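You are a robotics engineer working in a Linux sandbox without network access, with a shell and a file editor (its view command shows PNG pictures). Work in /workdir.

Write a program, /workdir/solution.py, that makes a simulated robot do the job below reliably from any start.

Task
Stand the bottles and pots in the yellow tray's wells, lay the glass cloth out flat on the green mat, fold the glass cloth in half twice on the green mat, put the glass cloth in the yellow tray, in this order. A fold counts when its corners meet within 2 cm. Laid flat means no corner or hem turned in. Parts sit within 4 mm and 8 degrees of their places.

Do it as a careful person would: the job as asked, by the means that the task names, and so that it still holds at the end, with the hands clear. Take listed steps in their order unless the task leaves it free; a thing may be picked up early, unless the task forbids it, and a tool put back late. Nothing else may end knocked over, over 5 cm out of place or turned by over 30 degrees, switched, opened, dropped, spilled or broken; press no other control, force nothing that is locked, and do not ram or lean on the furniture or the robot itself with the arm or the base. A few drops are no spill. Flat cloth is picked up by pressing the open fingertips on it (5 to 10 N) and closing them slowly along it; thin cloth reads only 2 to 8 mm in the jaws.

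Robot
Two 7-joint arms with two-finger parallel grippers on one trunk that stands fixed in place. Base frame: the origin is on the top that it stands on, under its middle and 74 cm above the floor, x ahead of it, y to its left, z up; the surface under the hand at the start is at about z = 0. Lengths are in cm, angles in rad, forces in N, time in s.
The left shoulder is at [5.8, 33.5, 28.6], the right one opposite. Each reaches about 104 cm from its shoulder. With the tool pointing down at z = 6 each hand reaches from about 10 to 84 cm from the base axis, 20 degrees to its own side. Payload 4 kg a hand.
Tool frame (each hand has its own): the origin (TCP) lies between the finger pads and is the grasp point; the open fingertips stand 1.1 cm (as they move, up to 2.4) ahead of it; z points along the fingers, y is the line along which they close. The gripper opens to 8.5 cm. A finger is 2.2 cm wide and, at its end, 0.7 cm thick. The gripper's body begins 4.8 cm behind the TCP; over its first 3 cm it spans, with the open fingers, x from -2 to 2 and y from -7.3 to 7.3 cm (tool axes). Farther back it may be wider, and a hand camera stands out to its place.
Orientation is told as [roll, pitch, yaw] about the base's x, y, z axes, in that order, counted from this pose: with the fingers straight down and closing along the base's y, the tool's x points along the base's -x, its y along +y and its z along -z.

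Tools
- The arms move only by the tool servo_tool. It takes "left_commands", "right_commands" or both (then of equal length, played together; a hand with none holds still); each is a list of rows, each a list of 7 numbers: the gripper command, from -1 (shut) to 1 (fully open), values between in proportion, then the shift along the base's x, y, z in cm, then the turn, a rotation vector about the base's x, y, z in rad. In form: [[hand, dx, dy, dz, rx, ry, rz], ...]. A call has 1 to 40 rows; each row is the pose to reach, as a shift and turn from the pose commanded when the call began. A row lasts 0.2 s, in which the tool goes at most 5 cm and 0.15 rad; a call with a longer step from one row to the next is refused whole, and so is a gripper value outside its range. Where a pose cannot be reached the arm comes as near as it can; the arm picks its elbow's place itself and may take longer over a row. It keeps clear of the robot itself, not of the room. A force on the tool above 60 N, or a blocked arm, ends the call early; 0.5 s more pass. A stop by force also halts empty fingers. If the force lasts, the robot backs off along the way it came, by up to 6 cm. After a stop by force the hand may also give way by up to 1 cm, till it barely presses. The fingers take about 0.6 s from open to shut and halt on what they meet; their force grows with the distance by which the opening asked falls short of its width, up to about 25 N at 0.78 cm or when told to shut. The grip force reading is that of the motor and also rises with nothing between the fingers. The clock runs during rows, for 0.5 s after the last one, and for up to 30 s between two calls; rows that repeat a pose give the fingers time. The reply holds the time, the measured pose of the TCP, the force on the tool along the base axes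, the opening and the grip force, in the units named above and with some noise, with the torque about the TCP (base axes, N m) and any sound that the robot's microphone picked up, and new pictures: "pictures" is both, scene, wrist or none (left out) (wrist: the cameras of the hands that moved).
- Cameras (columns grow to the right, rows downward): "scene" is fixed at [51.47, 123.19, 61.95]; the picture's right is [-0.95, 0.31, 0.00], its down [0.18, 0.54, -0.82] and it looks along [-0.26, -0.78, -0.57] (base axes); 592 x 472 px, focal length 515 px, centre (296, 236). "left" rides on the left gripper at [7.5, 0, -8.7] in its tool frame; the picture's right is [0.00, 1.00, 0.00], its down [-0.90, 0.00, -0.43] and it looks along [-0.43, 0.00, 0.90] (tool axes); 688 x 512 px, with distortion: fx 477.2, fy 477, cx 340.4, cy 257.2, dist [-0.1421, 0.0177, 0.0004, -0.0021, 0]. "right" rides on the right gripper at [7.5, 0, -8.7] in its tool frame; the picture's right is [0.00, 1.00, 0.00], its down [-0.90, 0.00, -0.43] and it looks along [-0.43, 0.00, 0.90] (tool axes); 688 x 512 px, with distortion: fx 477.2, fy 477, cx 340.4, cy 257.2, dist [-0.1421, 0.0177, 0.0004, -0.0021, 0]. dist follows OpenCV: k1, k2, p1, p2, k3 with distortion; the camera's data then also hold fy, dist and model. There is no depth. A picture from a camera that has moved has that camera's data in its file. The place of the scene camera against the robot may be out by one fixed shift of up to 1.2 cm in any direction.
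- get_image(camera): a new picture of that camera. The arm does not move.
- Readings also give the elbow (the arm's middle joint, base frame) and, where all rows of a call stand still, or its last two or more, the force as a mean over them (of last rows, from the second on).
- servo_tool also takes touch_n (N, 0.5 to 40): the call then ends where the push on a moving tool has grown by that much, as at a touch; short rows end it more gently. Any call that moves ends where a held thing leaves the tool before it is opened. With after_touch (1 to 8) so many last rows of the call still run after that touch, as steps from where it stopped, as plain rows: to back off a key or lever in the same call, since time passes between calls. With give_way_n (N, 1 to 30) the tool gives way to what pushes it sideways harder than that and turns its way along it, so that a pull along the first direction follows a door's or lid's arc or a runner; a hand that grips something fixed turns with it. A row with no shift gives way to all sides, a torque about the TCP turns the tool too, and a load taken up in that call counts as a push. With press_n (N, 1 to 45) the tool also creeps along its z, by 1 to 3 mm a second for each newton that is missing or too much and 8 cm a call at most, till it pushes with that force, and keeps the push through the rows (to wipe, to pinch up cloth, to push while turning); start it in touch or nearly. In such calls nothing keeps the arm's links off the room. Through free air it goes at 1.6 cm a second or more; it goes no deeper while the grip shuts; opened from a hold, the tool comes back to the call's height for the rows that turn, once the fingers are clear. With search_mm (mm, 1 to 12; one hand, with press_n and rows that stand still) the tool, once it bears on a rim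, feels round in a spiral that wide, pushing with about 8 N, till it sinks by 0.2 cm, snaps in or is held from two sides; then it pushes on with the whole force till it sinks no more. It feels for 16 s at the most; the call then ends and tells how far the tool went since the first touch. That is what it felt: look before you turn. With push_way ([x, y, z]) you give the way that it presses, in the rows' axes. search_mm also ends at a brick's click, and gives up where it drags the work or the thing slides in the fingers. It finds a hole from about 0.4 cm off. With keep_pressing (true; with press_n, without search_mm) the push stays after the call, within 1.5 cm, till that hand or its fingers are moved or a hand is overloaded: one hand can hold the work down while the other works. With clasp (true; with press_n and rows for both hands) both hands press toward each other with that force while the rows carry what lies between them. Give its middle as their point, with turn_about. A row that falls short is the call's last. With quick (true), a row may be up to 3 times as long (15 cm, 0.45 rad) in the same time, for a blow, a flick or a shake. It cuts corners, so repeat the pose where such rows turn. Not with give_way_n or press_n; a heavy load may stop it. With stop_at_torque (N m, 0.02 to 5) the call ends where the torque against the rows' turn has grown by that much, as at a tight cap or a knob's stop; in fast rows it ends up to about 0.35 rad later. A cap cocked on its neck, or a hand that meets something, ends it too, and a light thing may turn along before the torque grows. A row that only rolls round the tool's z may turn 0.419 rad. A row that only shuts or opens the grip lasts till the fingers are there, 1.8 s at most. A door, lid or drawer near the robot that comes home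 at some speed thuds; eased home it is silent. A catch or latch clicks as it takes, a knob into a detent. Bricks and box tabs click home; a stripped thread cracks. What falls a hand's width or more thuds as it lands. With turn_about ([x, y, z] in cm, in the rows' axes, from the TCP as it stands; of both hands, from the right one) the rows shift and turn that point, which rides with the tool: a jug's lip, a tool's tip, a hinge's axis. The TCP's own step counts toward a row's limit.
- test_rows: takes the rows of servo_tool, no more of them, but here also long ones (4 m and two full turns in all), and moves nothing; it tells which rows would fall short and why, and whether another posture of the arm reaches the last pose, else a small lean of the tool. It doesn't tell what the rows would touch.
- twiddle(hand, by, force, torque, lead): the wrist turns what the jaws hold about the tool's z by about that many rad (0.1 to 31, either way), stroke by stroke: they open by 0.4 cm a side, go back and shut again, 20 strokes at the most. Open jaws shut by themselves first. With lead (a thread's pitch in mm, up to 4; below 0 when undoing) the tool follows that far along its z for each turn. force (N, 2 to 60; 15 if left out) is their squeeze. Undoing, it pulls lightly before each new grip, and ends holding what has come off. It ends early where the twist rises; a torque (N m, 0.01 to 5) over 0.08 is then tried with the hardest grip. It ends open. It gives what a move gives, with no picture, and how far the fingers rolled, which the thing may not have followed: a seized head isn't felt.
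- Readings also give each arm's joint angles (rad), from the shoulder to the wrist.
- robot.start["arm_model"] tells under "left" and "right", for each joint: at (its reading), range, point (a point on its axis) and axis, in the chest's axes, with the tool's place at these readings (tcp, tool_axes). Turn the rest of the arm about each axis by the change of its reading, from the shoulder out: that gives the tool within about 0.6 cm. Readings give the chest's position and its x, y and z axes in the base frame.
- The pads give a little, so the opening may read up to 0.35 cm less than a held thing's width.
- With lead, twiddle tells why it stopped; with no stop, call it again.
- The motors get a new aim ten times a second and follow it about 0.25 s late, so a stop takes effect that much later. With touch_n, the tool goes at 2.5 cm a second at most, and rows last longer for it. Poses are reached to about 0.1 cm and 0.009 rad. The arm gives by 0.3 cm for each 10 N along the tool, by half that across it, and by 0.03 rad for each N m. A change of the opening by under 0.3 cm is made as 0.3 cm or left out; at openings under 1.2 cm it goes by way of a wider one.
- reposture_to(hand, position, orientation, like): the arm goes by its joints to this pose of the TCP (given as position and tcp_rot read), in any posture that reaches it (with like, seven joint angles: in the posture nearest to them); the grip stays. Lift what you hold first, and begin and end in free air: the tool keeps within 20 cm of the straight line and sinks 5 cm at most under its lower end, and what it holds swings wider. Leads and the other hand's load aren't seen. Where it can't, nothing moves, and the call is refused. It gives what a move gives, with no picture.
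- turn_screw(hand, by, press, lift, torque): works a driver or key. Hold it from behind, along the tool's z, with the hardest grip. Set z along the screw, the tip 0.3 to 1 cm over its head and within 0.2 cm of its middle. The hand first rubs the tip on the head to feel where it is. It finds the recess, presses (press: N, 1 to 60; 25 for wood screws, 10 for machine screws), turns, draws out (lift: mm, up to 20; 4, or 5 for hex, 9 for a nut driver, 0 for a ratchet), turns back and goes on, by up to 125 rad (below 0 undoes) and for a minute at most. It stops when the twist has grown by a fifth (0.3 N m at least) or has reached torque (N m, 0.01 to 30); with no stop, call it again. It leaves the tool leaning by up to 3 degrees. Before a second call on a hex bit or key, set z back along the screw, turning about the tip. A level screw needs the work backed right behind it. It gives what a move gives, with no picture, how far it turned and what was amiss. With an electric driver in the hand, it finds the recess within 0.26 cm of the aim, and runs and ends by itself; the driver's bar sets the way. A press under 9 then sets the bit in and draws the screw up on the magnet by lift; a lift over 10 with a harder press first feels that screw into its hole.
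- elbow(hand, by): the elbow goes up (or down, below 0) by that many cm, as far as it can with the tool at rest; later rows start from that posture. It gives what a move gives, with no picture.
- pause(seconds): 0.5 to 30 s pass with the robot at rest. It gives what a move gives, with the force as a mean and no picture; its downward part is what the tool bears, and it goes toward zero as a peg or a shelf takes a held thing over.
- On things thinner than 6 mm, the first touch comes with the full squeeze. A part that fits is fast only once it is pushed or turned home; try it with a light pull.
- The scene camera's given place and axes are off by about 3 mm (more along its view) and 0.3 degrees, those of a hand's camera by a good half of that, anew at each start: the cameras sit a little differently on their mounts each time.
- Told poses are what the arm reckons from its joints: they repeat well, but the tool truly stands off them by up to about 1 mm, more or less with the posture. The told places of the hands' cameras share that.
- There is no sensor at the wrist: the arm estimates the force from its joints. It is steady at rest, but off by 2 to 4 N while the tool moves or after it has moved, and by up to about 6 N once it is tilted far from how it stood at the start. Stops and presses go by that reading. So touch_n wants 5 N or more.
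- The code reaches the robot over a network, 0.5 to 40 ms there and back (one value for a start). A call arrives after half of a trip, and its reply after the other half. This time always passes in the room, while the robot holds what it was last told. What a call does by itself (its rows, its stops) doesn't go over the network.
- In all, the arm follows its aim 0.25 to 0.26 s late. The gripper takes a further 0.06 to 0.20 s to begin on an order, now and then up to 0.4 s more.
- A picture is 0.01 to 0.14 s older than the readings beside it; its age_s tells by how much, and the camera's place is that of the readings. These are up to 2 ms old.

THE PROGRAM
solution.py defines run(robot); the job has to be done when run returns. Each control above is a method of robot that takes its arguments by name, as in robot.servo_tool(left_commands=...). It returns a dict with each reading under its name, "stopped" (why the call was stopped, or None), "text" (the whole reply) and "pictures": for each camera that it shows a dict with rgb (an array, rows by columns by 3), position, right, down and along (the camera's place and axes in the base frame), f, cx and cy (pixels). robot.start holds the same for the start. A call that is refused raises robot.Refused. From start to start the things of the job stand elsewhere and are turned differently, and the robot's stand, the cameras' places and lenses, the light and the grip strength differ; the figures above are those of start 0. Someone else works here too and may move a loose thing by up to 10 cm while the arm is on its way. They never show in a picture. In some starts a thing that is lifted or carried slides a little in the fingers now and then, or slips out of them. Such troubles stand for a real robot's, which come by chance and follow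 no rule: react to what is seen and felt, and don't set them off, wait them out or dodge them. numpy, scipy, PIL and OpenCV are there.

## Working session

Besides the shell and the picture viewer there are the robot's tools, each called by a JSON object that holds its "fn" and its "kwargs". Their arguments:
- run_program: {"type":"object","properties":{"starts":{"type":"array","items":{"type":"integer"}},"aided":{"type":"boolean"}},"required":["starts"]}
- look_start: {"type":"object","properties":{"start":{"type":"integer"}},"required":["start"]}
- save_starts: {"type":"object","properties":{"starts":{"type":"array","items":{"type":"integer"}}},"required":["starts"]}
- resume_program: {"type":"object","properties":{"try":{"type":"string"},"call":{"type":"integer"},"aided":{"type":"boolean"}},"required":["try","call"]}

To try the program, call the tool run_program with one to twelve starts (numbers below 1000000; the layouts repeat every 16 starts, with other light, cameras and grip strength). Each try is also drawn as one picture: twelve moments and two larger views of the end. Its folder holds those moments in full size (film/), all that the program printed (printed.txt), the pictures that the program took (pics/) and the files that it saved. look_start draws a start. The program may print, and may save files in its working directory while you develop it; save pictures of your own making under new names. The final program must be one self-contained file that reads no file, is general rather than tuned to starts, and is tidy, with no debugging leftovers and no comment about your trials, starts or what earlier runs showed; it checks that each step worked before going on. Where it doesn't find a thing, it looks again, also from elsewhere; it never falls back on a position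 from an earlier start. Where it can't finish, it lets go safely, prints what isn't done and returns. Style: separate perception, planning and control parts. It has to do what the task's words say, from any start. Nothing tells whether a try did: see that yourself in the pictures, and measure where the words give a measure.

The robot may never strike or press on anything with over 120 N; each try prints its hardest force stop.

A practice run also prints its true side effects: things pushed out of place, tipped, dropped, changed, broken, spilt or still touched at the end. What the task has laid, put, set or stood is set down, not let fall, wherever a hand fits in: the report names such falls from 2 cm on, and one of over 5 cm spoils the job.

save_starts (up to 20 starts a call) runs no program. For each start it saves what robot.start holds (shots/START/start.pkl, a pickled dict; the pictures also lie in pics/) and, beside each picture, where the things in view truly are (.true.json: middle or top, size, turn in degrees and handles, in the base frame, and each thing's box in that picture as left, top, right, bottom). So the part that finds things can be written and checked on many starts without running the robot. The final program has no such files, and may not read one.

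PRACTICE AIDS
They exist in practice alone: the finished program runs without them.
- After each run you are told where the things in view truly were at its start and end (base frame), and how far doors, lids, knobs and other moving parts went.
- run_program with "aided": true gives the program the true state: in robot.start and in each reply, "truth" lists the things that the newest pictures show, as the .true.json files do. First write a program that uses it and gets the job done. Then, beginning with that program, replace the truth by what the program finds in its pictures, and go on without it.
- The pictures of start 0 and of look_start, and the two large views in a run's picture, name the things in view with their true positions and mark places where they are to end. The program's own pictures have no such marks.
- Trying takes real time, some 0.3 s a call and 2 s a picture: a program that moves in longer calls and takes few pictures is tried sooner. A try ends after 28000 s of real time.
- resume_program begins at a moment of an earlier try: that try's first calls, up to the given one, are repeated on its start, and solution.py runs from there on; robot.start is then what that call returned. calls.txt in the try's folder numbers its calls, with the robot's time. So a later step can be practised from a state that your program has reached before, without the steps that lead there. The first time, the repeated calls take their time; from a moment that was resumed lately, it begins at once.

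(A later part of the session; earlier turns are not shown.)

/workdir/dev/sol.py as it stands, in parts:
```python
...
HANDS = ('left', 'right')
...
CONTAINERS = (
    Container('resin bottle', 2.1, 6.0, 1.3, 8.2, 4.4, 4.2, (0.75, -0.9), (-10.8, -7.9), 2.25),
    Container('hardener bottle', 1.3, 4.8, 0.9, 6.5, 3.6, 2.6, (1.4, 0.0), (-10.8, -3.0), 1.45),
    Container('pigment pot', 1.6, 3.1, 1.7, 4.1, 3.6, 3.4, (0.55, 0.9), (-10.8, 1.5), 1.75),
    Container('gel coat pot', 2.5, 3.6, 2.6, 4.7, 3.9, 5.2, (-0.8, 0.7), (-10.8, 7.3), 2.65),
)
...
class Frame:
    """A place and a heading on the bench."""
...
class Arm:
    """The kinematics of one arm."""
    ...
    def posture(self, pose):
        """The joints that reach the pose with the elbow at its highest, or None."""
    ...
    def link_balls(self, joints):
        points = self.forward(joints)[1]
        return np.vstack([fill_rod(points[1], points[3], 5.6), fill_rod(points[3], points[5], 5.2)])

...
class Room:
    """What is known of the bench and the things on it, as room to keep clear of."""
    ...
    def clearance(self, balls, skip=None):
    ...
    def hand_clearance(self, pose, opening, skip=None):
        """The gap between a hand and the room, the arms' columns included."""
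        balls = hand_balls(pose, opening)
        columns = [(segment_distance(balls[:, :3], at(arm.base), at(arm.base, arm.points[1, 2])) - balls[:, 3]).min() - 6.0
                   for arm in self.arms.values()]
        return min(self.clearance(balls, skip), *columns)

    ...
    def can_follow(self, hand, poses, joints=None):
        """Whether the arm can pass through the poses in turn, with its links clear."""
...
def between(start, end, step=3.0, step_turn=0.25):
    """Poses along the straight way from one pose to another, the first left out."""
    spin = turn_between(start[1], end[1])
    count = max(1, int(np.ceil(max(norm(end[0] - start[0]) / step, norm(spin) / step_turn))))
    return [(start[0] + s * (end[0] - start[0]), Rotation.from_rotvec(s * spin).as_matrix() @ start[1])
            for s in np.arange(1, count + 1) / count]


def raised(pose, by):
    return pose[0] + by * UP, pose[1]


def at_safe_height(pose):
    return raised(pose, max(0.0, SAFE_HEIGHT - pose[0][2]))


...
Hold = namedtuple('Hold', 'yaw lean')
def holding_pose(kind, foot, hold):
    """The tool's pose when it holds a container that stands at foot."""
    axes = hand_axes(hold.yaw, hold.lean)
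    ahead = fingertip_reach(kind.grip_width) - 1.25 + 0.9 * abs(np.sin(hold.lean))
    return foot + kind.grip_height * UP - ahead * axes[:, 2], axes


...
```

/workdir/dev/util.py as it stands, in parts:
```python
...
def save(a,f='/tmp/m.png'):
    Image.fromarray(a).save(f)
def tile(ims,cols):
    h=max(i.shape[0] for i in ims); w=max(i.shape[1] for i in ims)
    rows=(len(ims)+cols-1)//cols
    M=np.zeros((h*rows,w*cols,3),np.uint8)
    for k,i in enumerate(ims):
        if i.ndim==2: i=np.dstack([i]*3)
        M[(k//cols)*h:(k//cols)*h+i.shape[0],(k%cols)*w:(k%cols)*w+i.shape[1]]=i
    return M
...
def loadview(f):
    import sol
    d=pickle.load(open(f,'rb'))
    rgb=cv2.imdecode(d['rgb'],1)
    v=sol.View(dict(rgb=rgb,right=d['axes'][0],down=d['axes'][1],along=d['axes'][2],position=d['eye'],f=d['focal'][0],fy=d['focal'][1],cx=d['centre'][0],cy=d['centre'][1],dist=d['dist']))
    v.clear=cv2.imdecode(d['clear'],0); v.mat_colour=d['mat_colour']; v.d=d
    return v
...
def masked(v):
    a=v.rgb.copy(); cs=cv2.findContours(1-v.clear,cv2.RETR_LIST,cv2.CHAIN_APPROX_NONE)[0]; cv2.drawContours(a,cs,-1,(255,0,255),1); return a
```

```bash
cd /workdir && cut -c1-230 runs/007_start0/log.txt | grep -v "find_standing.*None None" | head -90
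```

```text
[  5 12/18] find_mat () -> F([23.72 42.86] -0.002) 
[  5 12/18] find_bench_edge (F([23.72 42.86] -0.002)) -> 47.62 
[  7 17/28] find_tray () -> F([28.61 77.52] 0.000) 
[  7 17/29] find_standing (resin bottle, <bound method Room.on_bench of <<run_path>.Room object at 0x7ff7907eda90>>) -> None [4.3, 13.6, 4.1]
[  7 17/29] find_circle ([ 1.17 57.14], 6.45, 0.87, 1, 1.20, True) -> ([ 0.84 56.98], 0.55) 
[  7 17/29] find_standing (hardener bottle, <bound method Room.on_bench of <<run_path>.Room object at 0x7ff7907eda90>>) -> [ 0.84 56.98] [0.7, 56.9, 3.3]
[  7 17/30] find_standing (pigment pot, <bound method Room.on_bench of <<run_path>.Room object at 0x7ff7907eda90>>) -> None [11.6, 15.8, 2.1]
[  7 17/31] find_circle ([ 7.32 73.19], 4.65, 2.57, 1, 1.20, True) -> ([ 6.14 73.2 ], 0.40) 
[  7 17/31] find_standing (gel coat pot, <bound method Room.on_bench of <<run_path>.Room object at 0x7ff7907eda90>>) -> [ 6.14 73.2 ] [5.5, 73.2, 2.4]
[ 16 35/50] find_circle ([17.82 69.62], 2.35, 2.25, -1, 1.20) -> ([17.76 69.52], 0.67) 
[ 16 35/50] find_circle ([17.81 74.52], 2.35, 1.45, -1, 1.20) -> ([17.77 74.42], 0.71) 
[ 16 35/50] find_circle ([17.81 79.02], 2.35, 1.75, -1, 1.20) -> ([17.78 78.93], 0.70) 
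[ 16 35/50] find_circle ([17.81 84.82], 2.35, 2.65, -1, 1.20) -> ([17.8  84.75], 0.63) 
[ 16 35/50] find_circle ([17.82 69.62], 2.35, 2.25, -1, 1.20) -> ([17.59 69.58], 0.68) 
[ 16 35/50] find_circle ([17.81 74.52], 2.35, 1.45, -1, 1.20) -> ([17.62 74.48], 0.73) 
[ 16 35/50] find_circle ([17.81 79.02], 2.35, 1.75, -1, 1.20) -> ([17.62 78.98], 0.71) 
[ 16 35/51] find_circle ([17.81 84.82], 2.35, 2.65, -1, 1.20) -> ([17.64 84.79], 0.65) 
[ 16 35/51] mount_error_from (F([28.61 77.52] 0.000)) -> ([-0.03  0.07  0.07], F([28.5  77.43] -0.003)) 
[ 19 43/59] find_tray () -> None 
[ 19 43/60] find_circle ([ 4.47 13.36], 8.15, 1.27, 1, 1.20, True) -> ([ 4.39 13.5 ], 0.68) 
[ 19 43/60] find_standing (resin bottle, <bound method Room.on_bench of <<run_path>.Room object at 0x7ff7907eda90>>) -> [ 4.39 13.5 ] [4.3, 13.6, 4.1]
[ 19 43/62] find_standing (hardener bottle, <bound method Room.on_bench of <<run_path>.Room object at 0x7ff7907eda90>>) -> None [0.7, 56.9, 3.3]
[ 19 43/62] find_circle ([12.57 15.31], 4.05, 1.67, 1, 1.20, True) -> ([11.66 15.69], 0.70) 
[ 19 43/62] find_standing (pigment pot, <bound method Room.on_bench of <<run_path>.Room object at 0x7ff7907eda90>>) -> [11.66 15.69] [11.6, 15.8, 2.1]
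[ 19 43/63] find_standing (gel coat pot, <bound method Room.on_bench of <<run_path>.Room object at 0x7ff7907eda90>>) -> None [5.5, 73.2, 2.4]
[ 19 43/65] plan_holds (resin bottle, [ 4.39 13.5   0.  ], [17.68 69.56  0.4 ]) -> ((2.88, -0.45), (4.19, -0.45), 7.20) 
[ 22 52/73] find_circle ([ 4.39 13.5 ], 8.15, 1.27, 1, 1.20, True) -> ([ 4.3  13.45], 0.59) 
[ 25 54/76] find_circle ([ 4.3  13.45], 8.15, 1.27, 1, 1.20, True) -> ([ 3.71 14.03], 0.22) 
[ 25 54/76] take_container TROUBLE the resin bottle is no longer where it stood
[ 25 54/76] TROUBLE the resin bottle is no longer where it stood
[ 30 66/90] find_tray () -> F([28.41 77.47] -0.005) 
[ 30 66/91] find_standing (resin bottle, <bound method Room.on_bench of <<run_path>.Room object at 0x7ff7907eda90>>) -> None [-0.8, 11.8, 4.1]
[ 30 66/92] find_standing (hardener bottle, <bound method Room.on_bench of <<run_path>.Room object at 0x7ff7907eda90>>) -> None [0.7, 56.9, 3.3]
[ 30 66/93] find_standing (pigment pot, <bound method Room.on_bench of <<run_path>.Room object at 0x7ff7907eda90>>) -> None [11.6, 15.8, 2.1]
[ 30 66/94] find_circle ([ 7.04 73.49], 4.65, 2.57, 1, 1.20, True) -> ([ 5.88 73.23], 0.45) 
[ 30 66/94] find_standing (gel coat pot, <bound method Room.on_bench of <<run_path>.Room object at 0x7ff7907eda90>>) -> [ 5.88 73.23] [5.5, 73.2, 2.4]
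[ 33 78/111] find_tray () -> None 
[ 33 78/112] find_circle ([-0.59 11.64], 8.15, 1.27, 1, 1.20, True) -> ([-0.78 11.68], 0.65) 
[ 33 78/112] find_standing (resin bottle, <bound method Room.on_bench of <<run_path>.Room object at 0x7ff7907eda90>>) -> [-0.78 11.68] [-0.8, 11.8, 4.1]
[ 33 78/112] find_circle ([ 1.36 56.79], 6.45, 0.87, 1, 1.20, True) -> ([ 0.73 56.82], 0.64) 
[ 33 78/112] find_standing (hardener bottle, <bound method Room.on_bench of <<run_path>.Room object at 0x7ff7907eda90>>) -> [ 0.73 56.82] [0.7, 56.9, 3.3]
[ 33 78/113] find_circle ([12.46 15.54], 4.05, 1.67, 1, 1.20, True) -> ([11.63 15.65], 0.69) 
[ 33 78/113] find_standing (pigment pot, <bound method Room.on_bench of <<run_path>.Room object at 0x7ff7907eda90>>) -> [11.63 15.65] [11.6, 15.8, 2.1]
[ 33 78/114] find_standing (gel coat pot, <bound method Room.on_bench of <<run_path>.Room object at 0x7ff7907eda90>>) -> None [5.5, 73.2, 2.4]
[ 33 78/116] plan_holds (resin bottle, [-0.78 11.68  0.  ], [17.58 69.62  0.4 ]) -> None 
[ 33 78/116] take_container TROUBLE no room to take the resin bottle
[ 33 78/116] TROUBLE no room to take the resin bottle
[ 37 94/137] find_tray () -> F([28.44 77.5 ] -0.003) 
[ 37 94/138] find_standing (resin bottle, <bound method Room.on_bench of <<run_path>.Room object at 0x7ff7907eda90>>) -> None [-0.8, 11.8, 4.1]
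[ 37 94/139] find_standing (hardener bottle, <bound method Room.on_bench of <<run_path>.Room object at 0x7ff7907eda90>>) -> None [0.7, 56.9, 3.3]
[ 37 94/139] find_standing (pigment pot, <bound method Room.on_bench of <<run_path>.Room object at 0x7ff7907eda90>>) -> None [11.6, 15.8, 2.1]
[ 37 94/140] find_circle ([ 7.18 73.28], 4.65, 2.57, 1, 1.20, True) -> ([ 5.99 73.26], 0.39) 
[ 37 94/140] find_standing (gel coat pot, <bound method Room.on_bench of <<run_path>.Room object at 0x7ff7907eda90>>) -> [ 5.99 73.26] [5.5, 73.2, 2.4]
[ 39 102/149] find_tray () -> F([28.53 76.59] 0.003) 
[ 39 102/150] find_standing (resin bottle, <bound method Room.on_bench of <<run_path>.Room object at 0x7ff7907eda90>>) -> None [-0.8, 11.8, 4.1]
[ 39 102/151] find_circle ([ 1.46 56.86], 6.45, 0.87, 1, 1.20, True) -> ([ 0.72 56.88], 0.76) 
[ 39 102/151] find_standing (hardener bottle, <bound method Room.on_bench of <<run_path>.Room object at 0x7ff7907eda90>>) -> [ 0.72 56.88] [0.7, 56.9, 3.3]
[ 39 102/152] find_standing (pigment pot, <bound method Room.on_bench of <<run_path>.Room object at 0x7ff7907eda90>>) -> None [11.6, 15.8, 2.1]
[ 39 102/153] find_standing (gel coat pot, <bound method Room.on_bench of <<run_path>.Room object at 0x7ff7907eda90>>) -> None [5.5, 73.2, 2.4]
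[ 39 102/153] plan_holds (hardener bottle, [ 0.72 56.88  0.  ], [17.74 73.56  0.4 ]) -> ((3.14, 0.00), (4.19, 0.00), 5.60) 
[ 43 114/165] find_circle ([ 0.72 56.88], 6.45, 0.87, 1, 1.20, True) -> ([ 0.61 56.81], 0.78) 
[ 46 116/168] find_circle ([ 0.61 56.81], 6.45, 0.87, 1, 1.20, True) -> ([ 0.61 56.8 ], 0.67) 
[ 49 121/173] take_container (hardener bottle) -> ((3.14, 0.00), (4.19, 0.00)) (2.55, array([ 0.63, 56.75,  4.71]), [0.7, 56.7, 3.3], 1)
[ 52 126/181] find_circle ([17.74 73.56], 2.35, 1.45, -1, 0.70) -> ([17.78 74.23], 0.33) 
[ 52 126/181] carry_to_well TROUBLE the well is no longer where it was
[ 52 126/181] TROUBLE the well is no longer where it was
[ 56 133/190] find_tray () -> F([28.49 77.51] -0.001) 
[ 56 133/191] find_standing (resin bottle, <bound method Room.on_bench of <<run_path>.Room object at 0x7ff7907eda90>>) -> None [-0.8, 11.8, 4.1]
[ 56 133/192] find_circle ([15.35 70.75], 6.45, 0.87, 1, 1.20, True) -> ([15.31 70.8 ], 0.65) 
[ 56 133/192] find_standing (hardener bottle, <bound method Room.on_bench of <<run_path>.Room object at 0x7ff7907eda90>>) -> [15.31 70.8 ] [16.7, 71.6, 5.7]
[ 56 133/193] find_standing (pigment pot, <bound method Room.on_bench of <<run_path>.Room object at 0x7ff7907eda90>>) -> None [11.6, 15.8, 2.1]
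[ 56 133/194] find_circle ([ 7.1  73.45], 4.65, 2.57, 1, 1.20, True) -> ([ 5.92 73.3 ], 0.43) 
[ 56 133/194] find_standing (gel coat pot, <bound method Room.on_bench of <<run_path>.Room object at 0x7ff7907eda90>>) -> [ 5.92 73.3 ] [5.5, 73.2, 2.4]
[ 58 140/202] find_tray () -> F([28.57 77.5 ] 0.002) 
[ 58 140/203] find_circle ([16.48 71.57], 8.15, 1.27, 1, 1.20, True) -> ([16.74 71.8 ], 0.43) 
[ 58 140/203] find_standing (resin bottle, <bound method Room.on_bench of <<run_path>.Room object at 0x7ff7907eda90>>) -> [16.74 71.8 ] [-0.8, 11.8, 4.1]
[ 58 140/203] find_circle ([15.28 71.12], 6.45, 0.87, 1, 1.20, True) -> ([15.38 71.36], 0.65) 
[ 58 140/203] find_standing (hardener bottle, <bound method Room.on_bench of <<run_path>.Room object at 0x7ff7907eda90>>) -> [15.38 71.36] [16.7, 71.6, 5.7]
[ 58 140/204] find_standing (pigment pot, <bound method Room.on_bench of <<run_path>.Room object at 0x7ff7907eda90>>) -> None [11.6, 15.8, 2.1]
[ 58 140/205] find_circle ([ 7.18 73.07], 4.65, 2.57, 1, 1.20, True) -> ([ 6.   73.16], 0.42) 
[ 58 140/205] find_standing (gel coat pot, <bound method Room.on_bench of <<run_path>.Room object at 0x7ff7907eda90>>) -> [ 6.   73.16] [5.5, 73.2, 2.4]
[ 58 140/208] plan_holds (hardener bottle, [15.38 71.36  0.  ], [17.78 74.48  0.4 ]) -> ((3.40, 0.00), (4.19, 0.00), 5.60) 
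[ 61 151/221] find_circle ([15.38 71.36], 6.45, 0.87, 1, 1.20, True) -> ([15.63 71.11], 0.54) 
[ 64 153/224] find_circle ([15.63 71.11], 6.45, 0.87, 1, 1.20, True) -> ([16.32 71.37], 0.38) 
[ 64 153/224] take_container TROUBLE the hardener bottle is no longer where it stood
[ 64 153/224] TROUBLE the hardener bottle is no longer where it stood
[ 68 160/233] find_tray () -> F([28.47 77.47] -0.002) 
[ 68 160/234] find_circle ([16.38 71.38], 8.15, 1.27, 1, 1.20, True) -> ([16.59 71.69], 0.42) 
[ 68 160/234] find_standing (resin bottle, <bound method Room.on_bench of <<run_path>.Room object at 0x7ff7907eda90>>) -> [16.59 71.69] [-0.8, 11.8, 4.1]
[ 68 160/235] find_circle ([15.33 70.78], 6.45, 0.87, 1, 1.20, True) -> ([15.27 70.77], 0.64) 
```

```bash
cd /workdir && for s in 4 10 15; do echo == $s; cut -c1-230 runs/007_start$s/log.txt | grep -v "find_standing\|find_circle" ; done
```

```text
== 4
[  5 12/14] find_mat () -> F([23.83 43.05] -0.006) 
[  5 12/14] find_bench_edge (F([23.83 43.05] -0.006)) -> 47.83 
[  7 17/22] find_tray () -> F([28.72 77.59] -0.002) 
[ 16 36/44] mount_error_from (F([28.72 77.59] -0.002)) -> ([0.07 0.09 0.07], F([28.69 77.45] -0.007)) 
[ 19 43/53] find_tray () -> None 
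[ 19 43/56] plan_holds (resin bottle, [20.37  8.02  0.  ], [17.84 69.62  0.4 ]) -> ((2.09, 0.00), (4.18, 0.00), 7.20) 
[ 28 59/75] take_container (resin bottle) -> ((2.09, 0.00), (4.18, 0.00)) (4.2, array([20.31,  8.08,  5.31]), [20.3, 8.0, 4.1], 1)
[ 31 68/97] carry_to_well (resin bottle, (2.09, 0.00), (4.18, 0.00)) -> [17.98 69.62  0.4 ] (4.2, array([16.2 , 66.96, 10.18]), [16.2, 67.0, 9.0], 1)
[ 37 75/110] insert (resin bottle, [17.98 69.62  0.4 ], (4.18, 0.00)) -> None (5.4, array([17.94, 69.61, 14.39]), [18.0, 69.7, 4.5], 0)
[ 41 81/118] find_tray () -> F([28.7  77.49] 0.000) 
[ 43 85/127] find_tray () -> F([28.82 77.58] 0.002) 
[ 43 85/130] plan_holds (hardener bottle, [10.11 84.84  0.  ], [18.03 74.56  0.4 ]) -> ((3.67, 0.00), (4.71, 0.00), 5.60) 
[ 46 93/137] take_container TROUBLE the hardener bottle is no longer where it stood
[ 46 93/137] TROUBLE the hardener bottle is no longer where it stood
[ 50 98/148] find_tray () -> F([28.69 77.58] -0.001) 
[ 52 104/155] find_tray () -> F([28.65 77.51] 0.000) 
[ 54 108/163] find_tray () -> F([28.81 77.58] 0.001) 
[ 54 108/166] plan_holds (hardener bottle, [10.11 84.84  0.  ], [18.02 74.57  0.4 ]) -> ((3.67, 0.00), (4.71, 0.00), 5.60) 
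[ 57 116/175] take_container TROUBLE the hardener bottle is no longer where it stood
[ 57 116/175] TROUBLE the hardener bottle is no longer where it stood
[ 61 122/183] find_tray () -> F([28.71 77.61] 0.002) 
[ 64 133/197] find_tray () -> None 
[ 64 133/200] plan_holds (pigment pot, [15.04 17.13  0.  ], [17.91 79.09  0.4 ]) -> ((2.09, -0.25), (4.71, -0.25), 6.40) 
[ 73 147/216] take_container (pigment pot) -> ((2.09, -0.25), (4.71, -0.25)) (3.35, array([15.13, 16.96,  4.88]), [15.0, 17.2, 2.1], 0)
[ 77 158/232] carry_to_well (pigment pot, (2.09, -0.25), (4.71, -0.25)) -> [18.11 79.07  0.4 ] (3.35, array([17.92, 76.85,  9.79]), [17.9, 76.5, 6.9], 0)
[ 80 162/239]   . servo_tool stopped in row 7 (left hand): the force on the tool changed by as much as was asked; the comman  [18.15, 79.38, 5.3] [39.98, -24.96, 27.99]
[ 83 164/243] insert (pigment pot, [18.11 79.07  0.4 ], (4.71, -0.25)) -> None (4.6, array([18.12, 79.39, 10.82]), [18.1, 79.1, 2.5], 0)
[ 87 172/254] find_tray () -> None 
[ 89 176/261] find_tray () -> None 
[ 91 180/270] find_tray () -> None 
[ 94 187/284] find_tray () -> F([29.08 76.7 ] 0.001) 
[ 96 192/293] find_tray () -> F([28.93 77.56] -0.005) 
[ 98 197/301] find_tray () -> F([28.81 77.5 ] -0.006) 
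[100 202/310] find_tray () -> F([28.9  77.59] -0.005) 
[100 202/312] TROUBLE the gel coat pot is not to be seen
[103 207/320] find_tray () -> F([28.89 77.58] -0.006) 
[106 217/337] find_tray () -> None 
[108 221/345] find_tray () -> None 
[110 225/354] find_tray () -> None 
[113 233/369] find_tray () -> F([29.12 76.71] 0.002) 
[115 238/381] find_tray () -> F([28.99 77.54] -0.006) 
[117 242/391] find_tray () -> F([28.83 77.54] -0.006) 
[119 248/401] find_tray () -> F([28.86 77.56] -0.006) 
[119 248/402] TROUBLE the gel coat pot is not to be seen
[122 252/409] find_tray () -> F([28.87 77.56] -0.005) 
== 10
[  6 14/16] find_mat () -> F([18.44 37.77] 0.002) 
[  6 14/16] find_bench_edge (F([18.44 37.77] 0.002)) -> 42.54 
[  8 18/22] find_tray () -> F([23.38 72.36] 0.003) 
[ 17 37/48] mount_error_from (F([23.38 72.36] 0.003)) -> ([-0.15  0.07  0.13], F([23.43 72.51] 0.001)) 
[ 20 46/57] find_tray () -> None 
[ 20 46/61] plan_holds (resin bottle, [ 5.62 11.44  0.  ], [12.63 64.6   0.4 ]) -> ((3.14, -0.45), (4.71, -0.45), 7.20) 
[ 29 63/79] take_container (resin bottle) -> ((3.14, -0.45), (4.71, -0.45)) (4.16, array([ 6.18, 11.49,  5.62]), [5.9, 11.5, 4.1], 0)
[ 33 74/102] carry_to_well (resin bottle, (3.14, -0.45), (4.71, -0.45)) -> [12.65 64.68  0.4 ] (4.16, array([12.56, 62.01, 10.57]), [12.6, 61.7, 9.0], 0)
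[ 39 81/116] insert (resin bottle, [12.65 64.68  0.4 ], (4.71, -0.45)) -> None (5.44, array([12.6 , 65.19, 14.74]), [12.6, 64.9, 4.5], 0)
[ 44 87/126] find_tray () -> F([23.1  72.58] -0.001) 
[ 44 87/129] plan_holds (hardener bottle, [ 1.83 68.45  0.  ], [12.3  69.58  0.4 ]) -> ((4.71, 0.00), (4.71, 0.00), 5.60) 
[ 54 105/151] take_container (hardener bottle) -> ((4.71, 0.00), (4.71, 0.00)) (2.59, array([ 1.98, 68.42,  4.68]), [2.0, 68.6, 3.3], 0)
[ 57 108/155] carry_to_well (hardener bottle, (4.71, 0.00), (4.71, 0.00)) -> [12.57 69.65  0.4 ] (2.59, array([12.31, 67.27, 14.23]), [12.3, 67.4, 12.8], 0)
[ 60 112/162]   . servo_tool stopped in row 7 (left hand): the force on the tool changed by as much as was asked; the comman  [12.57, 69.62, 5.07] [40.03, -24.99, 27.96]
[ 63 115/166] insert (hardener bottle, [12.57 69.65  0.4 ], (4.71, 0.00)) -> None (3.84, array([12.58, 69.66, 12.98]), [12.6, 69.8, 3.7], 0)
[ 67 124/180] find_tray () -> None 
[ 67 124/184] plan_holds (pigment pot, [ 8.02 -1.46  0.  ], [12.3  74.08  0.4 ]) -> ((2.88, -0.45), (4.71, -0.45), 6.40) 
[ 76 138/201] take_container (pigment pot) -> ((2.88, -0.45), (4.71, -0.45)) (3.33, array([ 8.68, -1.54,  4.92]), [8.2, -1.4, 2.1], 0)
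[ 80 149/227] carry_to_well (pigment pot, (2.88, -0.45), (4.71, -0.45)) -> [12.6  74.24  0.4 ] (3.33, array([12.37, 72.1 , 13.43]), [12.4, 71.6, 9.6], 3)
[ 83 153/233]   . servo_tool stopped in row 6 (left hand): the force on the tool changed by as much as was asked; the comman  [12.73, 74.83, 6.29] [40.03, -24.99, 27.96]
[ 86 156/237] insert (pigment pot, [12.6  74.24  0.4 ], (4.71, -0.45)) -> None (4.64, array([12.69, 74.82, 11.84]), [12.7, 74.4, 2.5], 0)
[ 91 166/249] find_tray () -> None 
[ 93 168/254] find_tray () -> None 
[ 95 172/261] find_tray () -> None 
[ 98 178/270] find_tray () -> None 
[ 98 178/272] plan_holds (gel coat pot, [ 0.27 76.73  0.  ], [12.31 79.88  0.4 ]) -> ((4.71, 0.00), (4.71, 0.00), 8.20) 
[107 194/291] take_container (gel coat pot) -> ((4.71, 0.00), (4.71, 0.00)) (5.15, array([ 0.58, 76.32,  4.69]), [0.6, 76.5, 2.4], 0)
[110 196/296] carry_to_well (gel coat pot, (4.71, 0.00), (4.71, 0.00)) -> [12.68 80.05  0.4 ] (5.15, array([12.33, 76.34, 11.13]), [12.4, 76.5, 8.8], 0)
[116 203/307] insert (gel coat pot, [12.68 80.05  0.4 ], (4.71, 0.00)) -> None (6.43, array([12.7 , 80.02, 10.79]), [12.8, 80.2, 2.8], 0)
== 15
[  5 13/19] find_mat () -> F([23.84 42.72] -0.005) 
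[  5 13/19] find_bench_edge (F([23.84 42.72] -0.005)) -> 47.64 
[  7 17/26] find_tray () -> F([28.45 77.43] 0.002) 
[ 16 36/50] mount_error_from (F([28.45 77.43] 0.002)) -> ([ 0.06 -0.02  0.05], F([28.51 77.43] -0.001)) 
[ 19 44/60] find_tray () -> None 
[ 19 44/65] plan_holds (resin bottle, [18.25  6.86  0.  ], [17.7  69.54  0.4 ]) -> ((2.09, 0.00), (4.19, 0.00), 7.20) 
[ 28 60/83] take_container (resin bottle) -> ((2.09, 0.00), (4.19, 0.00)) (4.16, array([18.35,  6.99,  5.32]), [18.2, 7.1, 4.1], 0)
[ 31 69/105] carry_to_well (resin bottle, (2.09, 0.00), (4.19, 0.00)) -> [17.74 69.61  0.4 ] (4.16, array([16.18, 66.88, 10.21]), [16.1, 66.7, 9.0], 0)
[ 34 73/112]   . servo_tool stopped in row 7 (left hand): the force on the tool changed by as much as was asked; the comman  [17.77, 69.67, 5.72] [40.02, -24.99, 28.0]
[ 37 76/117] insert (resin bottle, [17.74 69.61  0.4 ], (4.19, 0.00)) -> None (5.47, array([17.78, 69.59, 14.54]), [17.7, 69.5, 4.5], 0)
[ 41 82/124] find_tray () -> F([28.47 77.25] 0.005) 
[ 41 82/127] plan_holds (hardener bottle, [ 8.98 67.88  0.  ], [17.68 74.2   0.4 ]) -> ((4.19, 0.00), (4.72, 0.00), 5.60) 
[ 50 98/146] take_container (hardener bottle) -> ((4.19, 0.00), (4.72, 0.00)) (2.55, array([ 8.9 , 67.92,  4.75]), [9.0, 68.1, 3.3], 0)
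[ 53 101/152] carry_to_well (hardener bottle, (4.19, 0.00), (4.72, 0.00)) -> [17.79 74.37  0.4 ] (2.55, array([17.68, 71.87, 14.2 ]), [17.7, 72.1, 12.7], 0)
[ 56 105/158]   . servo_tool stopped in row 7 (left hand): the force on the tool changed by as much as was asked; the comman  [17.78, 74.31, 5.17] [40.02, -24.99, 28.0]
[ 59 108/162] insert (hardener bottle, [17.79 74.37  0.4 ], (4.72, 0.00)) -> None (3.84, array([17.81, 74.34, 13.1 ]), [17.8, 74.5, 3.7], 0)
[ 63 116/170] find_tray () -> None 
[ 63 116/172] plan_holds (pigment pot, [ 1.71 20.27  0.  ], [17.66 78.7   0.4 ]) -> ((2.09, -0.45), (4.72, -0.45), 5.00) 
[ 72 128/190] take_container (pigment pot) -> ((2.09, -0.45), (4.72, -0.45)) (3.36, array([ 1.99, 20.  ,  4.89]), [1.7, 20.6, 2.1], 0)
[ 76 142/217] carry_to_well (pigment pot, (2.09, -0.45), (4.72, -0.45)) -> [17.76 78.92  0.4 ] (3.31, array([17.69, 76.67, 13.38]), [17.7, 76.0, 10.5], 0)
[ 82 149/226] insert (pigment pot, [17.76 78.92  0.4 ], (4.72, -0.45)) -> None (4.6, array([17.74, 79.56, 10.77]), [17.8, 78.9, 2.5], 0)
[ 87 155/234] find_tray () -> F([28.38 77.22] 0.004) 
[ 87 155/235] plan_holds (gel coat pot, [ 0.76 81.18  0.  ], [17.55 84.48  0.4 ]) -> ((4.71, 0.00), (4.72, 0.00), 8.20) 
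[ 97 170/256] take_container (gel coat pot) -> ((4.71, 0.00), (4.72, 0.00)) (5.15, array([ 0.52, 81.27,  4.63]), [0.5, 81.5, 2.4], 0)
[100 172/263] carry_to_well (gel coat pot, (4.71, 0.00), (4.72, 0.00)) -> [17.72 84.65  0.4 ] (5.15, array([17.59, 80.93, 11.15]), [17.6, 81.1, 8.8], 0)
[106 179/274] insert (gel coat pot, [17.72 84.65  0.4 ], (4.72, 0.00)) -> None (6.44, array([17.76, 84.59, 10.77]), [17.8, 84.8, 2.8], 0)
```

```bash
cd /workdir && grep -n "find_circle\|TROUBLE\|gel coat pot," runs/007_start4/log.txt | cut -c1-150 | sed -n 20,50p; cd dev; python3 - <<'E'
from util import *
import glob,pickle
for f in sorted(glob.glob('../runs/007_start4/v*.pkl')):
    d=pickle.load(open(f,'rb')); print(f[-8:-4], d['n'], end='; ')
print()
for f in sorted(glob.glob('../runs/007_start0/v*.pkl')):
    d=pickle.load(open(f,'rb')); print(f[-8:-4], d['n'], end='; ')
E
```

```text
41:[ 43 85/129] find_standing (gel coat pot, <bound method Room.on_bench of <<run_path>.Room object at 0x7fd361fe5a90>>) -> None [1.2, 88.1, 2.4]
43:[ 46 93/137] find_circle ([10.11 84.84], 6.45, 0.87, 1, 1.20, True) -> ([10.03 84.67], 0.70) 
44:[ 46 93/137] take_container TROUBLE the hardener bottle is no longer where it stood
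45:[ 46 93/137] TROUBLE the hardener bottle is no longer where it stood
47:[ 50 98/148] find_circle ([10.33 84.83], 6.45, 0.87, 1, 1.20, True) -> ([ 9.98 84.82], 0.70) 
50:[ 50 98/150] find_standing (gel coat pot, <bound method Room.on_bench of <<run_path>.Room object at 0x7fd361fe5a90>>) -> None [1.2, 88.1, 2.4]
54:[ 52 104/158] find_standing (gel coat pot, <bound method Room.on_bench of <<run_path>.Room object at 0x7fd361fe5a90>>) -> None [1.2, 88.1, 2.4]
56:[ 54 108/164] find_circle ([10.13 84.91], 6.45, 0.87, 1, 1.20, True) -> ([10.11 84.84], 0.71) 
59:[ 54 108/165] find_standing (gel coat pot, <bound method Room.on_bench of <<run_path>.Room object at 0x7fd361fe5a90>>) -> None [1.2, 88.1, 2.4]
61:[ 57 116/175] find_circle ([10.11 84.84], 6.45, 0.87, 1, 1.20, True) -> ([10.01 84.68], 0.70) 
62:[ 57 116/175] take_container TROUBLE the hardener bottle is no longer where it stood
63:[ 57 116/175] TROUBLE the hardener bottle is no longer where it stood
65:[ 61 122/184] find_circle ([10.26 84.84], 6.45, 0.87, 1, 1.20, True) -> ([10.   84.83], 0.70) 
68:[ 61 122/185] find_standing (gel coat pot, <bound method Room.on_bench of <<run_path>.Room object at 0x7fd361fe5a90>>) -> None [1.2, 88.1, 2.4]
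71:[ 64 133/198] find_circle ([15.66 16.9 ], 4.05, 1.67, 1, 1.20, True) -> ([15.04 17.13], 0.66) 
73:[ 64 133/199] find_standing (gel coat pot, <bound method Room.on_bench of <<run_path>.Room object at 0x7fd361fe5a90>>) -> None [1.2, 88.1, 2.4]
75:[ 67 140/209] find_circle ([15.04 17.13], 4.05, 1.67, 1, 1.20, True) -> ([15.04 17.13], 0.72) 
76:[ 70 143/213] find_circle ([15.04 17.13], 4.05, 1.67, 1, 1.20, True) -> ([15.   17.16], 0.67) 
78:[ 77 158/232] find_circle ([17.91 79.09], 2.35, 1.75, -1, 0.70) -> ([18.11 79.07], 0.69) 
81:[ 83 164/243] find_circle ([18.11 79.07], 4.45, 1.67, 1, 1.20, True) -> ([18.28 78.99], 0.81) 
85:[ 87 172/256] find_standing (gel coat pot, <bound method Room.on_bench of <<run_path>.Room object at 0x7fd361fe5a90>>) -> None [1.2, 88.1, 2.4]
88:[ 89 176/262] find_standing (gel coat pot, <bound method Room.on_bench of <<run_path>.Room object at 0x7fd361fe5a90>>) -> None [1.2, 88.1, 2.4]
91:[ 91 180/272] find_standing (gel coat pot, <bound method Room.on_bench of <<run_path>.Room object at 0x7fd361fe5a90>>) -> None [1.2, 88.1, 2.4]
94:[ 94 187/286] find_standing (gel coat pot, <bound method Room.on_bench of <<run_path>.Room object at 0x7fd361fe5a90>>) -> None [1.2, 88.1, 2.4]
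96:[ 96 192/294] find_circle ([10.42 84.83], 6.45, 0.87, 1, 1.20, True) -> ([10.02 84.85], 0.71) 
98:[ 96 192/295] find_standing (gel coat pot, <bound method Room.on_bench of <<run_path>.Room object at 0x7fd361fe5a90>>) -> None [1.2, 88.1, 2.4]
101:[ 98 197/303] find_standing (gel coat pot, <bound method Room.on_bench of <<run_path>.Room object at 0x7fd361fe5a90>>) -> None [1.2, 88.1, 2.4]
103:[100 202/311] find_circle ([10.35 84.88], 6.45, 0.87, 1, 1.20, True) -> ([ 9.99 84.86], 0.70) 
105:[100 202/312] find_standing (gel coat pot, <bound method Room.on_bench of <<run_path>.Room object at 0x7fd361fe5a90>>) -> None [1.2, 88.1, 2.4]
106:[100 202/312] TROUBLE the gel coat pot is not to be seen
108:[103 207/321] find_circle ([10.32 84.85], 6.45, 0.87, 1, 1.20, True) -> ([ 9.96 84.82], 0.70) 
v001 5; v002 7; v003 10; v004 16; v005 19; v006 22; v007 25; v008 31; v009 37; v010 41; v011 43; v012 46; v013 50; v014 52; v015 54; v016 57; v017 61; v018 64; v019 67; v020 70; v021 77; v022 83; v023 87; v024 89; v025 91; v026 94; v027 96; v028 98; v029 100; v030 103; v031 106; v032 108; v033 110; v034 113; v035 115; v036 117; v037 119; v038 122; 
v001 5; v002 7; v003 10; v004 16; v005 19; v006 22; v007 25; v008 30; v009 33; v010 37; v011 39; v012 43; v013 46; v014 52; v015 56; v016 58; v017 61; v018 64; v019 68; v020 71; v021 74; v022 77; v023 84; v024 90; v025 95; v026 99; v027 102; v028 108; v029 114; 
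```

```bash
cd /workdir/dev; python3 - <<'E'
from util import *
ims=[masked(loadview('../runs/007_start4/v%03d.pkl'%k)) for k in (2,12,27)]+[masked(loadview('../runs/007_start0/v%03d.pkl'%k)) for k in (9,11,14)]
save(tile([cv2.resize(i,None,fx=0.8,fy=0.8,interpolation=cv2.INTER_AREA) for i in ims],3))
E
```

```text
(no output)
```

View /tmp/m.png

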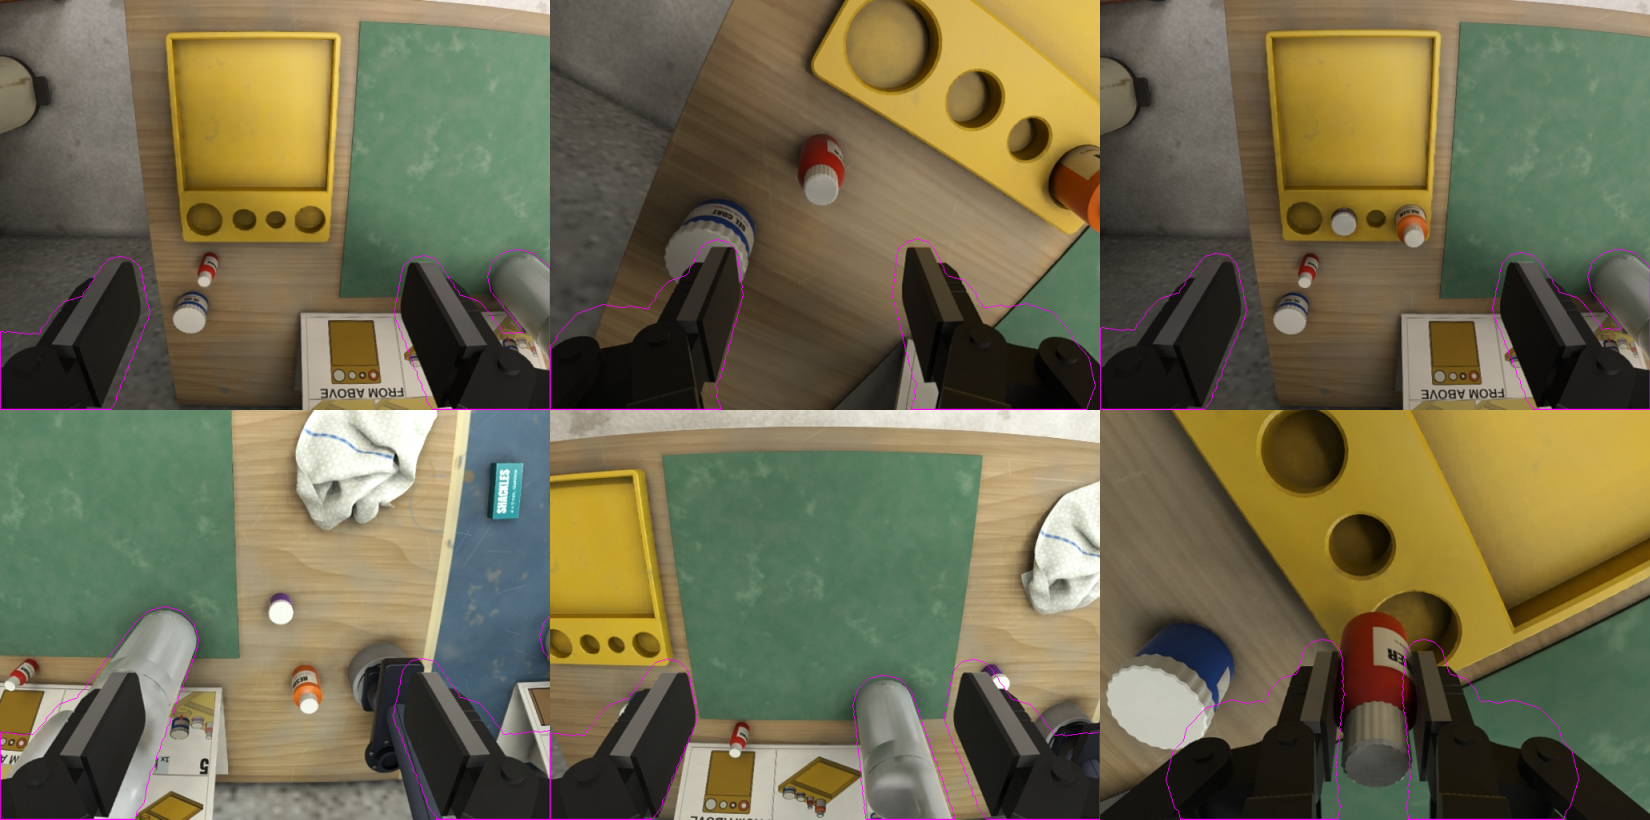

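```bash
cd /workdir/dev; cat > fe.py <<'E'
from sol import *
import pickle, time
np.set_printoptions(precision=2, suppress=True, linewidth=200)
def room_for(s=0, mat=(23.5,43)):
    st=pickle.load(open('../shots/%d/start.pkl'%s,'rb'))
    arms={h:Arm(st,h) for h in HANDS}
    r=Room(arms); r.mat=Frame(np.array(mat,float),0); r.bench_edge=mat[0]+24; r.tray=Frame(np.array(mat)+[5,34.5],0)
    return r
E
python3 - <<'E'
from fe import *
r=room_for()
print(r.arms['left'].low, r.arms['left'].high, r.arms['left'].points, r.arms['left'].tool[0])
kind=CONTAINERS[0]; foot=np.array([-0.8,11.8,0])
for hand in HANDS:
  arm=r.arms[hand]
  for lean in (0.25,0,-0.25,-0.45,-0.6,-0.8,-1.0):
    out=[]
    for yaw in np.arange(24)*np.pi/12:
        pose=holding_pose(kind,foot,Hold(yaw,lean))
        q=arm.posture(pose)
        if q is None: continue
        gap=min(r.hand_clearance(raised(pose,u),5.8,kind) for u in (0,2,5,12))
        if gap>-1: out.append('%d:%.1f/%.1f/%d'%(np.degrees(yaw),gap,r.clearance(arm.link_balls(q)),r.can_follow(hand,between(at_safe_height(pose),pose))))
    print(hand,lean,' '.join(out))
import json
for t in json.load(open(sorted(__import__('glob').glob('../shots/0/pics/*scene*.true.json'))[0]))['things'] if 0 else []: print(t)
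d=pickle.load(open('../runs/007_start0/v029.pkl','rb'))
for k,t in d['truth'].items():
    if 'mailer' not in k: print(k,{a:b for a,b in t.items() if a in('size','centre','top','tilt')})
E
```

```text
[-3.02 -2.17 -3.02  0.06 -3.02 -2.01 -3.02] [3.02 2.17 3.02 2.5  3.02 2.01 3.02] [[  6.02  33.    15.74]
 [  6.02  33.54  28.57]
 [  6.02  34.17  49.61]
 [  6.02  33.53  70.65]
 [  6.01  32.9   91.5 ]
 [  6.01  32.88 102.09]
 [  6.02  32.86 118.84]] [  6.01  32.85 133.04]
left 0.25 224:-0.9/-1.1/0 285:0.2/0.3/0 300:-0.4/2.3/1
left 0 
left -0.25 119:-0.9/2.3/1
left -0.45 
left -0.6 
left -0.8 180:0.5/14.9/1
left -1.0 165:-1.0/15.6/1 180:0.9/17.2/1
right 0.25 0:-1.0/7.6/1 14:-0.3/7.7/1 29:1.1/7.3/1 45:2.3/6.7/1 59:2.1/5.7/1 75:2.0/4.5/1 119:2.3/0.5/0 135:1.4/-0.9/0 150:0.2/-2.1/0 165:-0.8/-3.2/0 224:-0.9/-4.7/0 285:0.2/0.3/0 300:-0.4/2.3/1
right 0 0:-0.9/1.6/0 14:-0.9/1.6/0 29:-0.4/1.6/0 45:-0.2/1.6/0 59:-0.9/1.6/0 75:-0.5/1.6/0 90:-0.6/1.6/0 119:0.6/1.6/0 135:0.0/1.6/0 150:-0.8/1.6/0 165:-0.9/1.6/0 180:-0.9/1.6/0 195:-0.9/1.6/0 210:-0.4/1.6/0 224:0.8/1.6/0 239:1.3/1.6/0 255:1.3/1.6/0 270:1.3/1.6/0 285:1.3/1.6/0 300:1.2/1.6/0 315:0.0/1.6/0 330:-0.8/1.6/0 344:-0.9/1.6/0
right -0.25 119:-0.9/2.3/1 180:-1.0/7.6/1 195:-0.3/7.7/1 210:1.1/7.3/1 224:2.3/6.7/1 239:1.3/5.7/1 255:1.6/4.5/1 270:1.4/3.2/1 285:2.7/1.9/0 300:0.6/0.5/0 330:-0.7/-2.1/0 344:-0.8/-3.2/0
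right -0.45 180:-0.8/12.2/1 195:0.7/12.0/1 210:1.9/11.0/1 224:0.4/9.3/1 285:1.2/1.3/0
right -0.6 180:-0.3/14.9/1 195:1.3/13.8/1 210:2.4/12.0/1 224:-0.3/9.9/1 285:0.0/0.0/0
right -0.8 180:0.5/14.1/1 195:1.8/15.1/1 210:2.5/12.9/1 224:-0.6/10.3/1
right -1.0 165:-1.0/14.7/1 180:0.9/15.8/1 195:2.3/15.8/1 210:2.7/13.3/1 224:-0.6/10.4/1
resin bottle {'centre': [-0.8, 11.8, 4.1], 'size': [4.2, 4.2, 8.2], 'tilt': 0}
hardener bottle {'centre': [16.8, 71.5, 5.7], 'size': [2.6, 2.6, 6.5], 'tilt': 0}
pigment pot {'centre': [17.8, 78.9, 2.5], 'size': [3.4, 3.4, 4.1], 'tilt': 0}
gel coat pot {'centre': [17.9, 84.8, 2.8], 'size': [5.2, 5.2, 4.7], 'tilt': 0}
glass cloth {'centre': [31.0, 5.8, 2.0]}
green mat_top {'top': [23.5, 43.0, 0.3], 'size': [41.6, 41.6]}
yellow tray_top {'top': [32.2, 77.4, 0.4], 'size': [19.6, 19.6]}
yellow tray {'centre': [28.6, 77.4, 1.2], 'size': [21.6, 28.8, 2.4], 'tilt': 0}
shackle pack {'centre': [28.5, -15.0, 0.8], 'size': [7.5, 4.0, 1.6], 'tilt': 0}
repair kit leaflet {'centre': [-12.4, 46.0, 13.3], 'size': [42.0, 19.3, 26.5], 'tilt': 0}
```

```bash
cd /workdir; python3 - <<'E'
import json,glob,pickle
for s in range(16):
    T={}
    for f in glob.glob('shots/%d/pics/*.true.json'%s):
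        d=json.load(open(f)); d=d if isinstance(d,list) else d.get('things',d)
        for t in d: T[t['name']+('_top' if 'top' in t else '')]=t
    print(s,{k:(t.get('centre',t.get('top')),t.get('yaw')) for k,t in T.items() if not any(w in k for w in('mailer','cloth','bottle',' pot','shackle','tray'))})
for f in sorted(glob.glob('runs/007*')):
    d=pickle.load(open(sorted(glob.glob(f+'/v*.pkl'))[-1],'rb')); print(f,{k:(t.get('centre',t.get('top')),t.get('yaw'),t.get('size')) for k,t in d['truth'].items() if not any(w in k for w in('mailer','cloth','bottle',' pot','shackle','tray'))})
E
```

```text
0 {'green mat_top': ([23.5, 43.0, 0.3], -90.0)}
1 {'green mat_top': ([23.5, 38.0, 0.3], -90.0)}
2 {'green mat_top': ([23.5, 43.0, 0.3], -90.0)}
3 {}
4 {'green mat_top': ([23.5, 43.0, 0.3], -90.0)}
5 {'green mat_top': ([23.5, 38.0, 0.3], -90.0)}
6 {'green mat_top': ([23.5, 43.0, 0.3], -90.0)}
7 {'green mat_top': ([23.5, 43.0, 0.3], -90.0)}
8 {'green mat_top': ([23.5, 33.0, 0.3], -90.0)}
9 {'green mat_top': ([23.5, 43.0, 0.3], -90.0)}
10 {'green mat_top': ([18.5, 38.0, 0.3], -90.0)}
11 {'green mat_top': ([23.5, 43.0, 0.3], -90.0)}
12 {'green mat_top': ([23.5, 43.0, 0.3], -90.0)}
13 {'green mat_top': ([23.5, 43.0, 0.3], -90.0)}
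14 {'green mat_top': ([23.5, 43.0, 0.3], -90.0)}
15 {'green mat_top': ([23.5, 43.0, 0.3], -90.0)}
runs/007_start0 {'green mat_top': ([23.5, 43.0, 0.3], -90.0, [41.6, 41.6]), 'repair kit leaflet': ([-12.4, 46.0, 13.3], 90.0, [42.0, 19.3, 26.5])}
runs/007_start10 {'green mat_top': ([18.5, 38.0, 0.3], -90.0, [41.6, 41.6]), 'repair kit leaflet': ([-16.0, 43.6, 13.3], 86.0, [42.0, 19.3, 26.5])}
runs/007_start15 {'green mat_top': ([23.5, 43.0, 0.3], -90.0, [41.6, 41.6]), 'repair kit leaflet': ([-10.7, 51.3, 13.3], 89.0, [42.0, 19.3, 26.5])}
runs/007_start4 {'green mat_top': ([23.5, 43.0, 0.3], -90.0, [41.6, 41.6]), 'repair kit leaflet': ([-10.5, 49.5, 13.3], 88.0, [42.0, 19.3, 26.5])}
```

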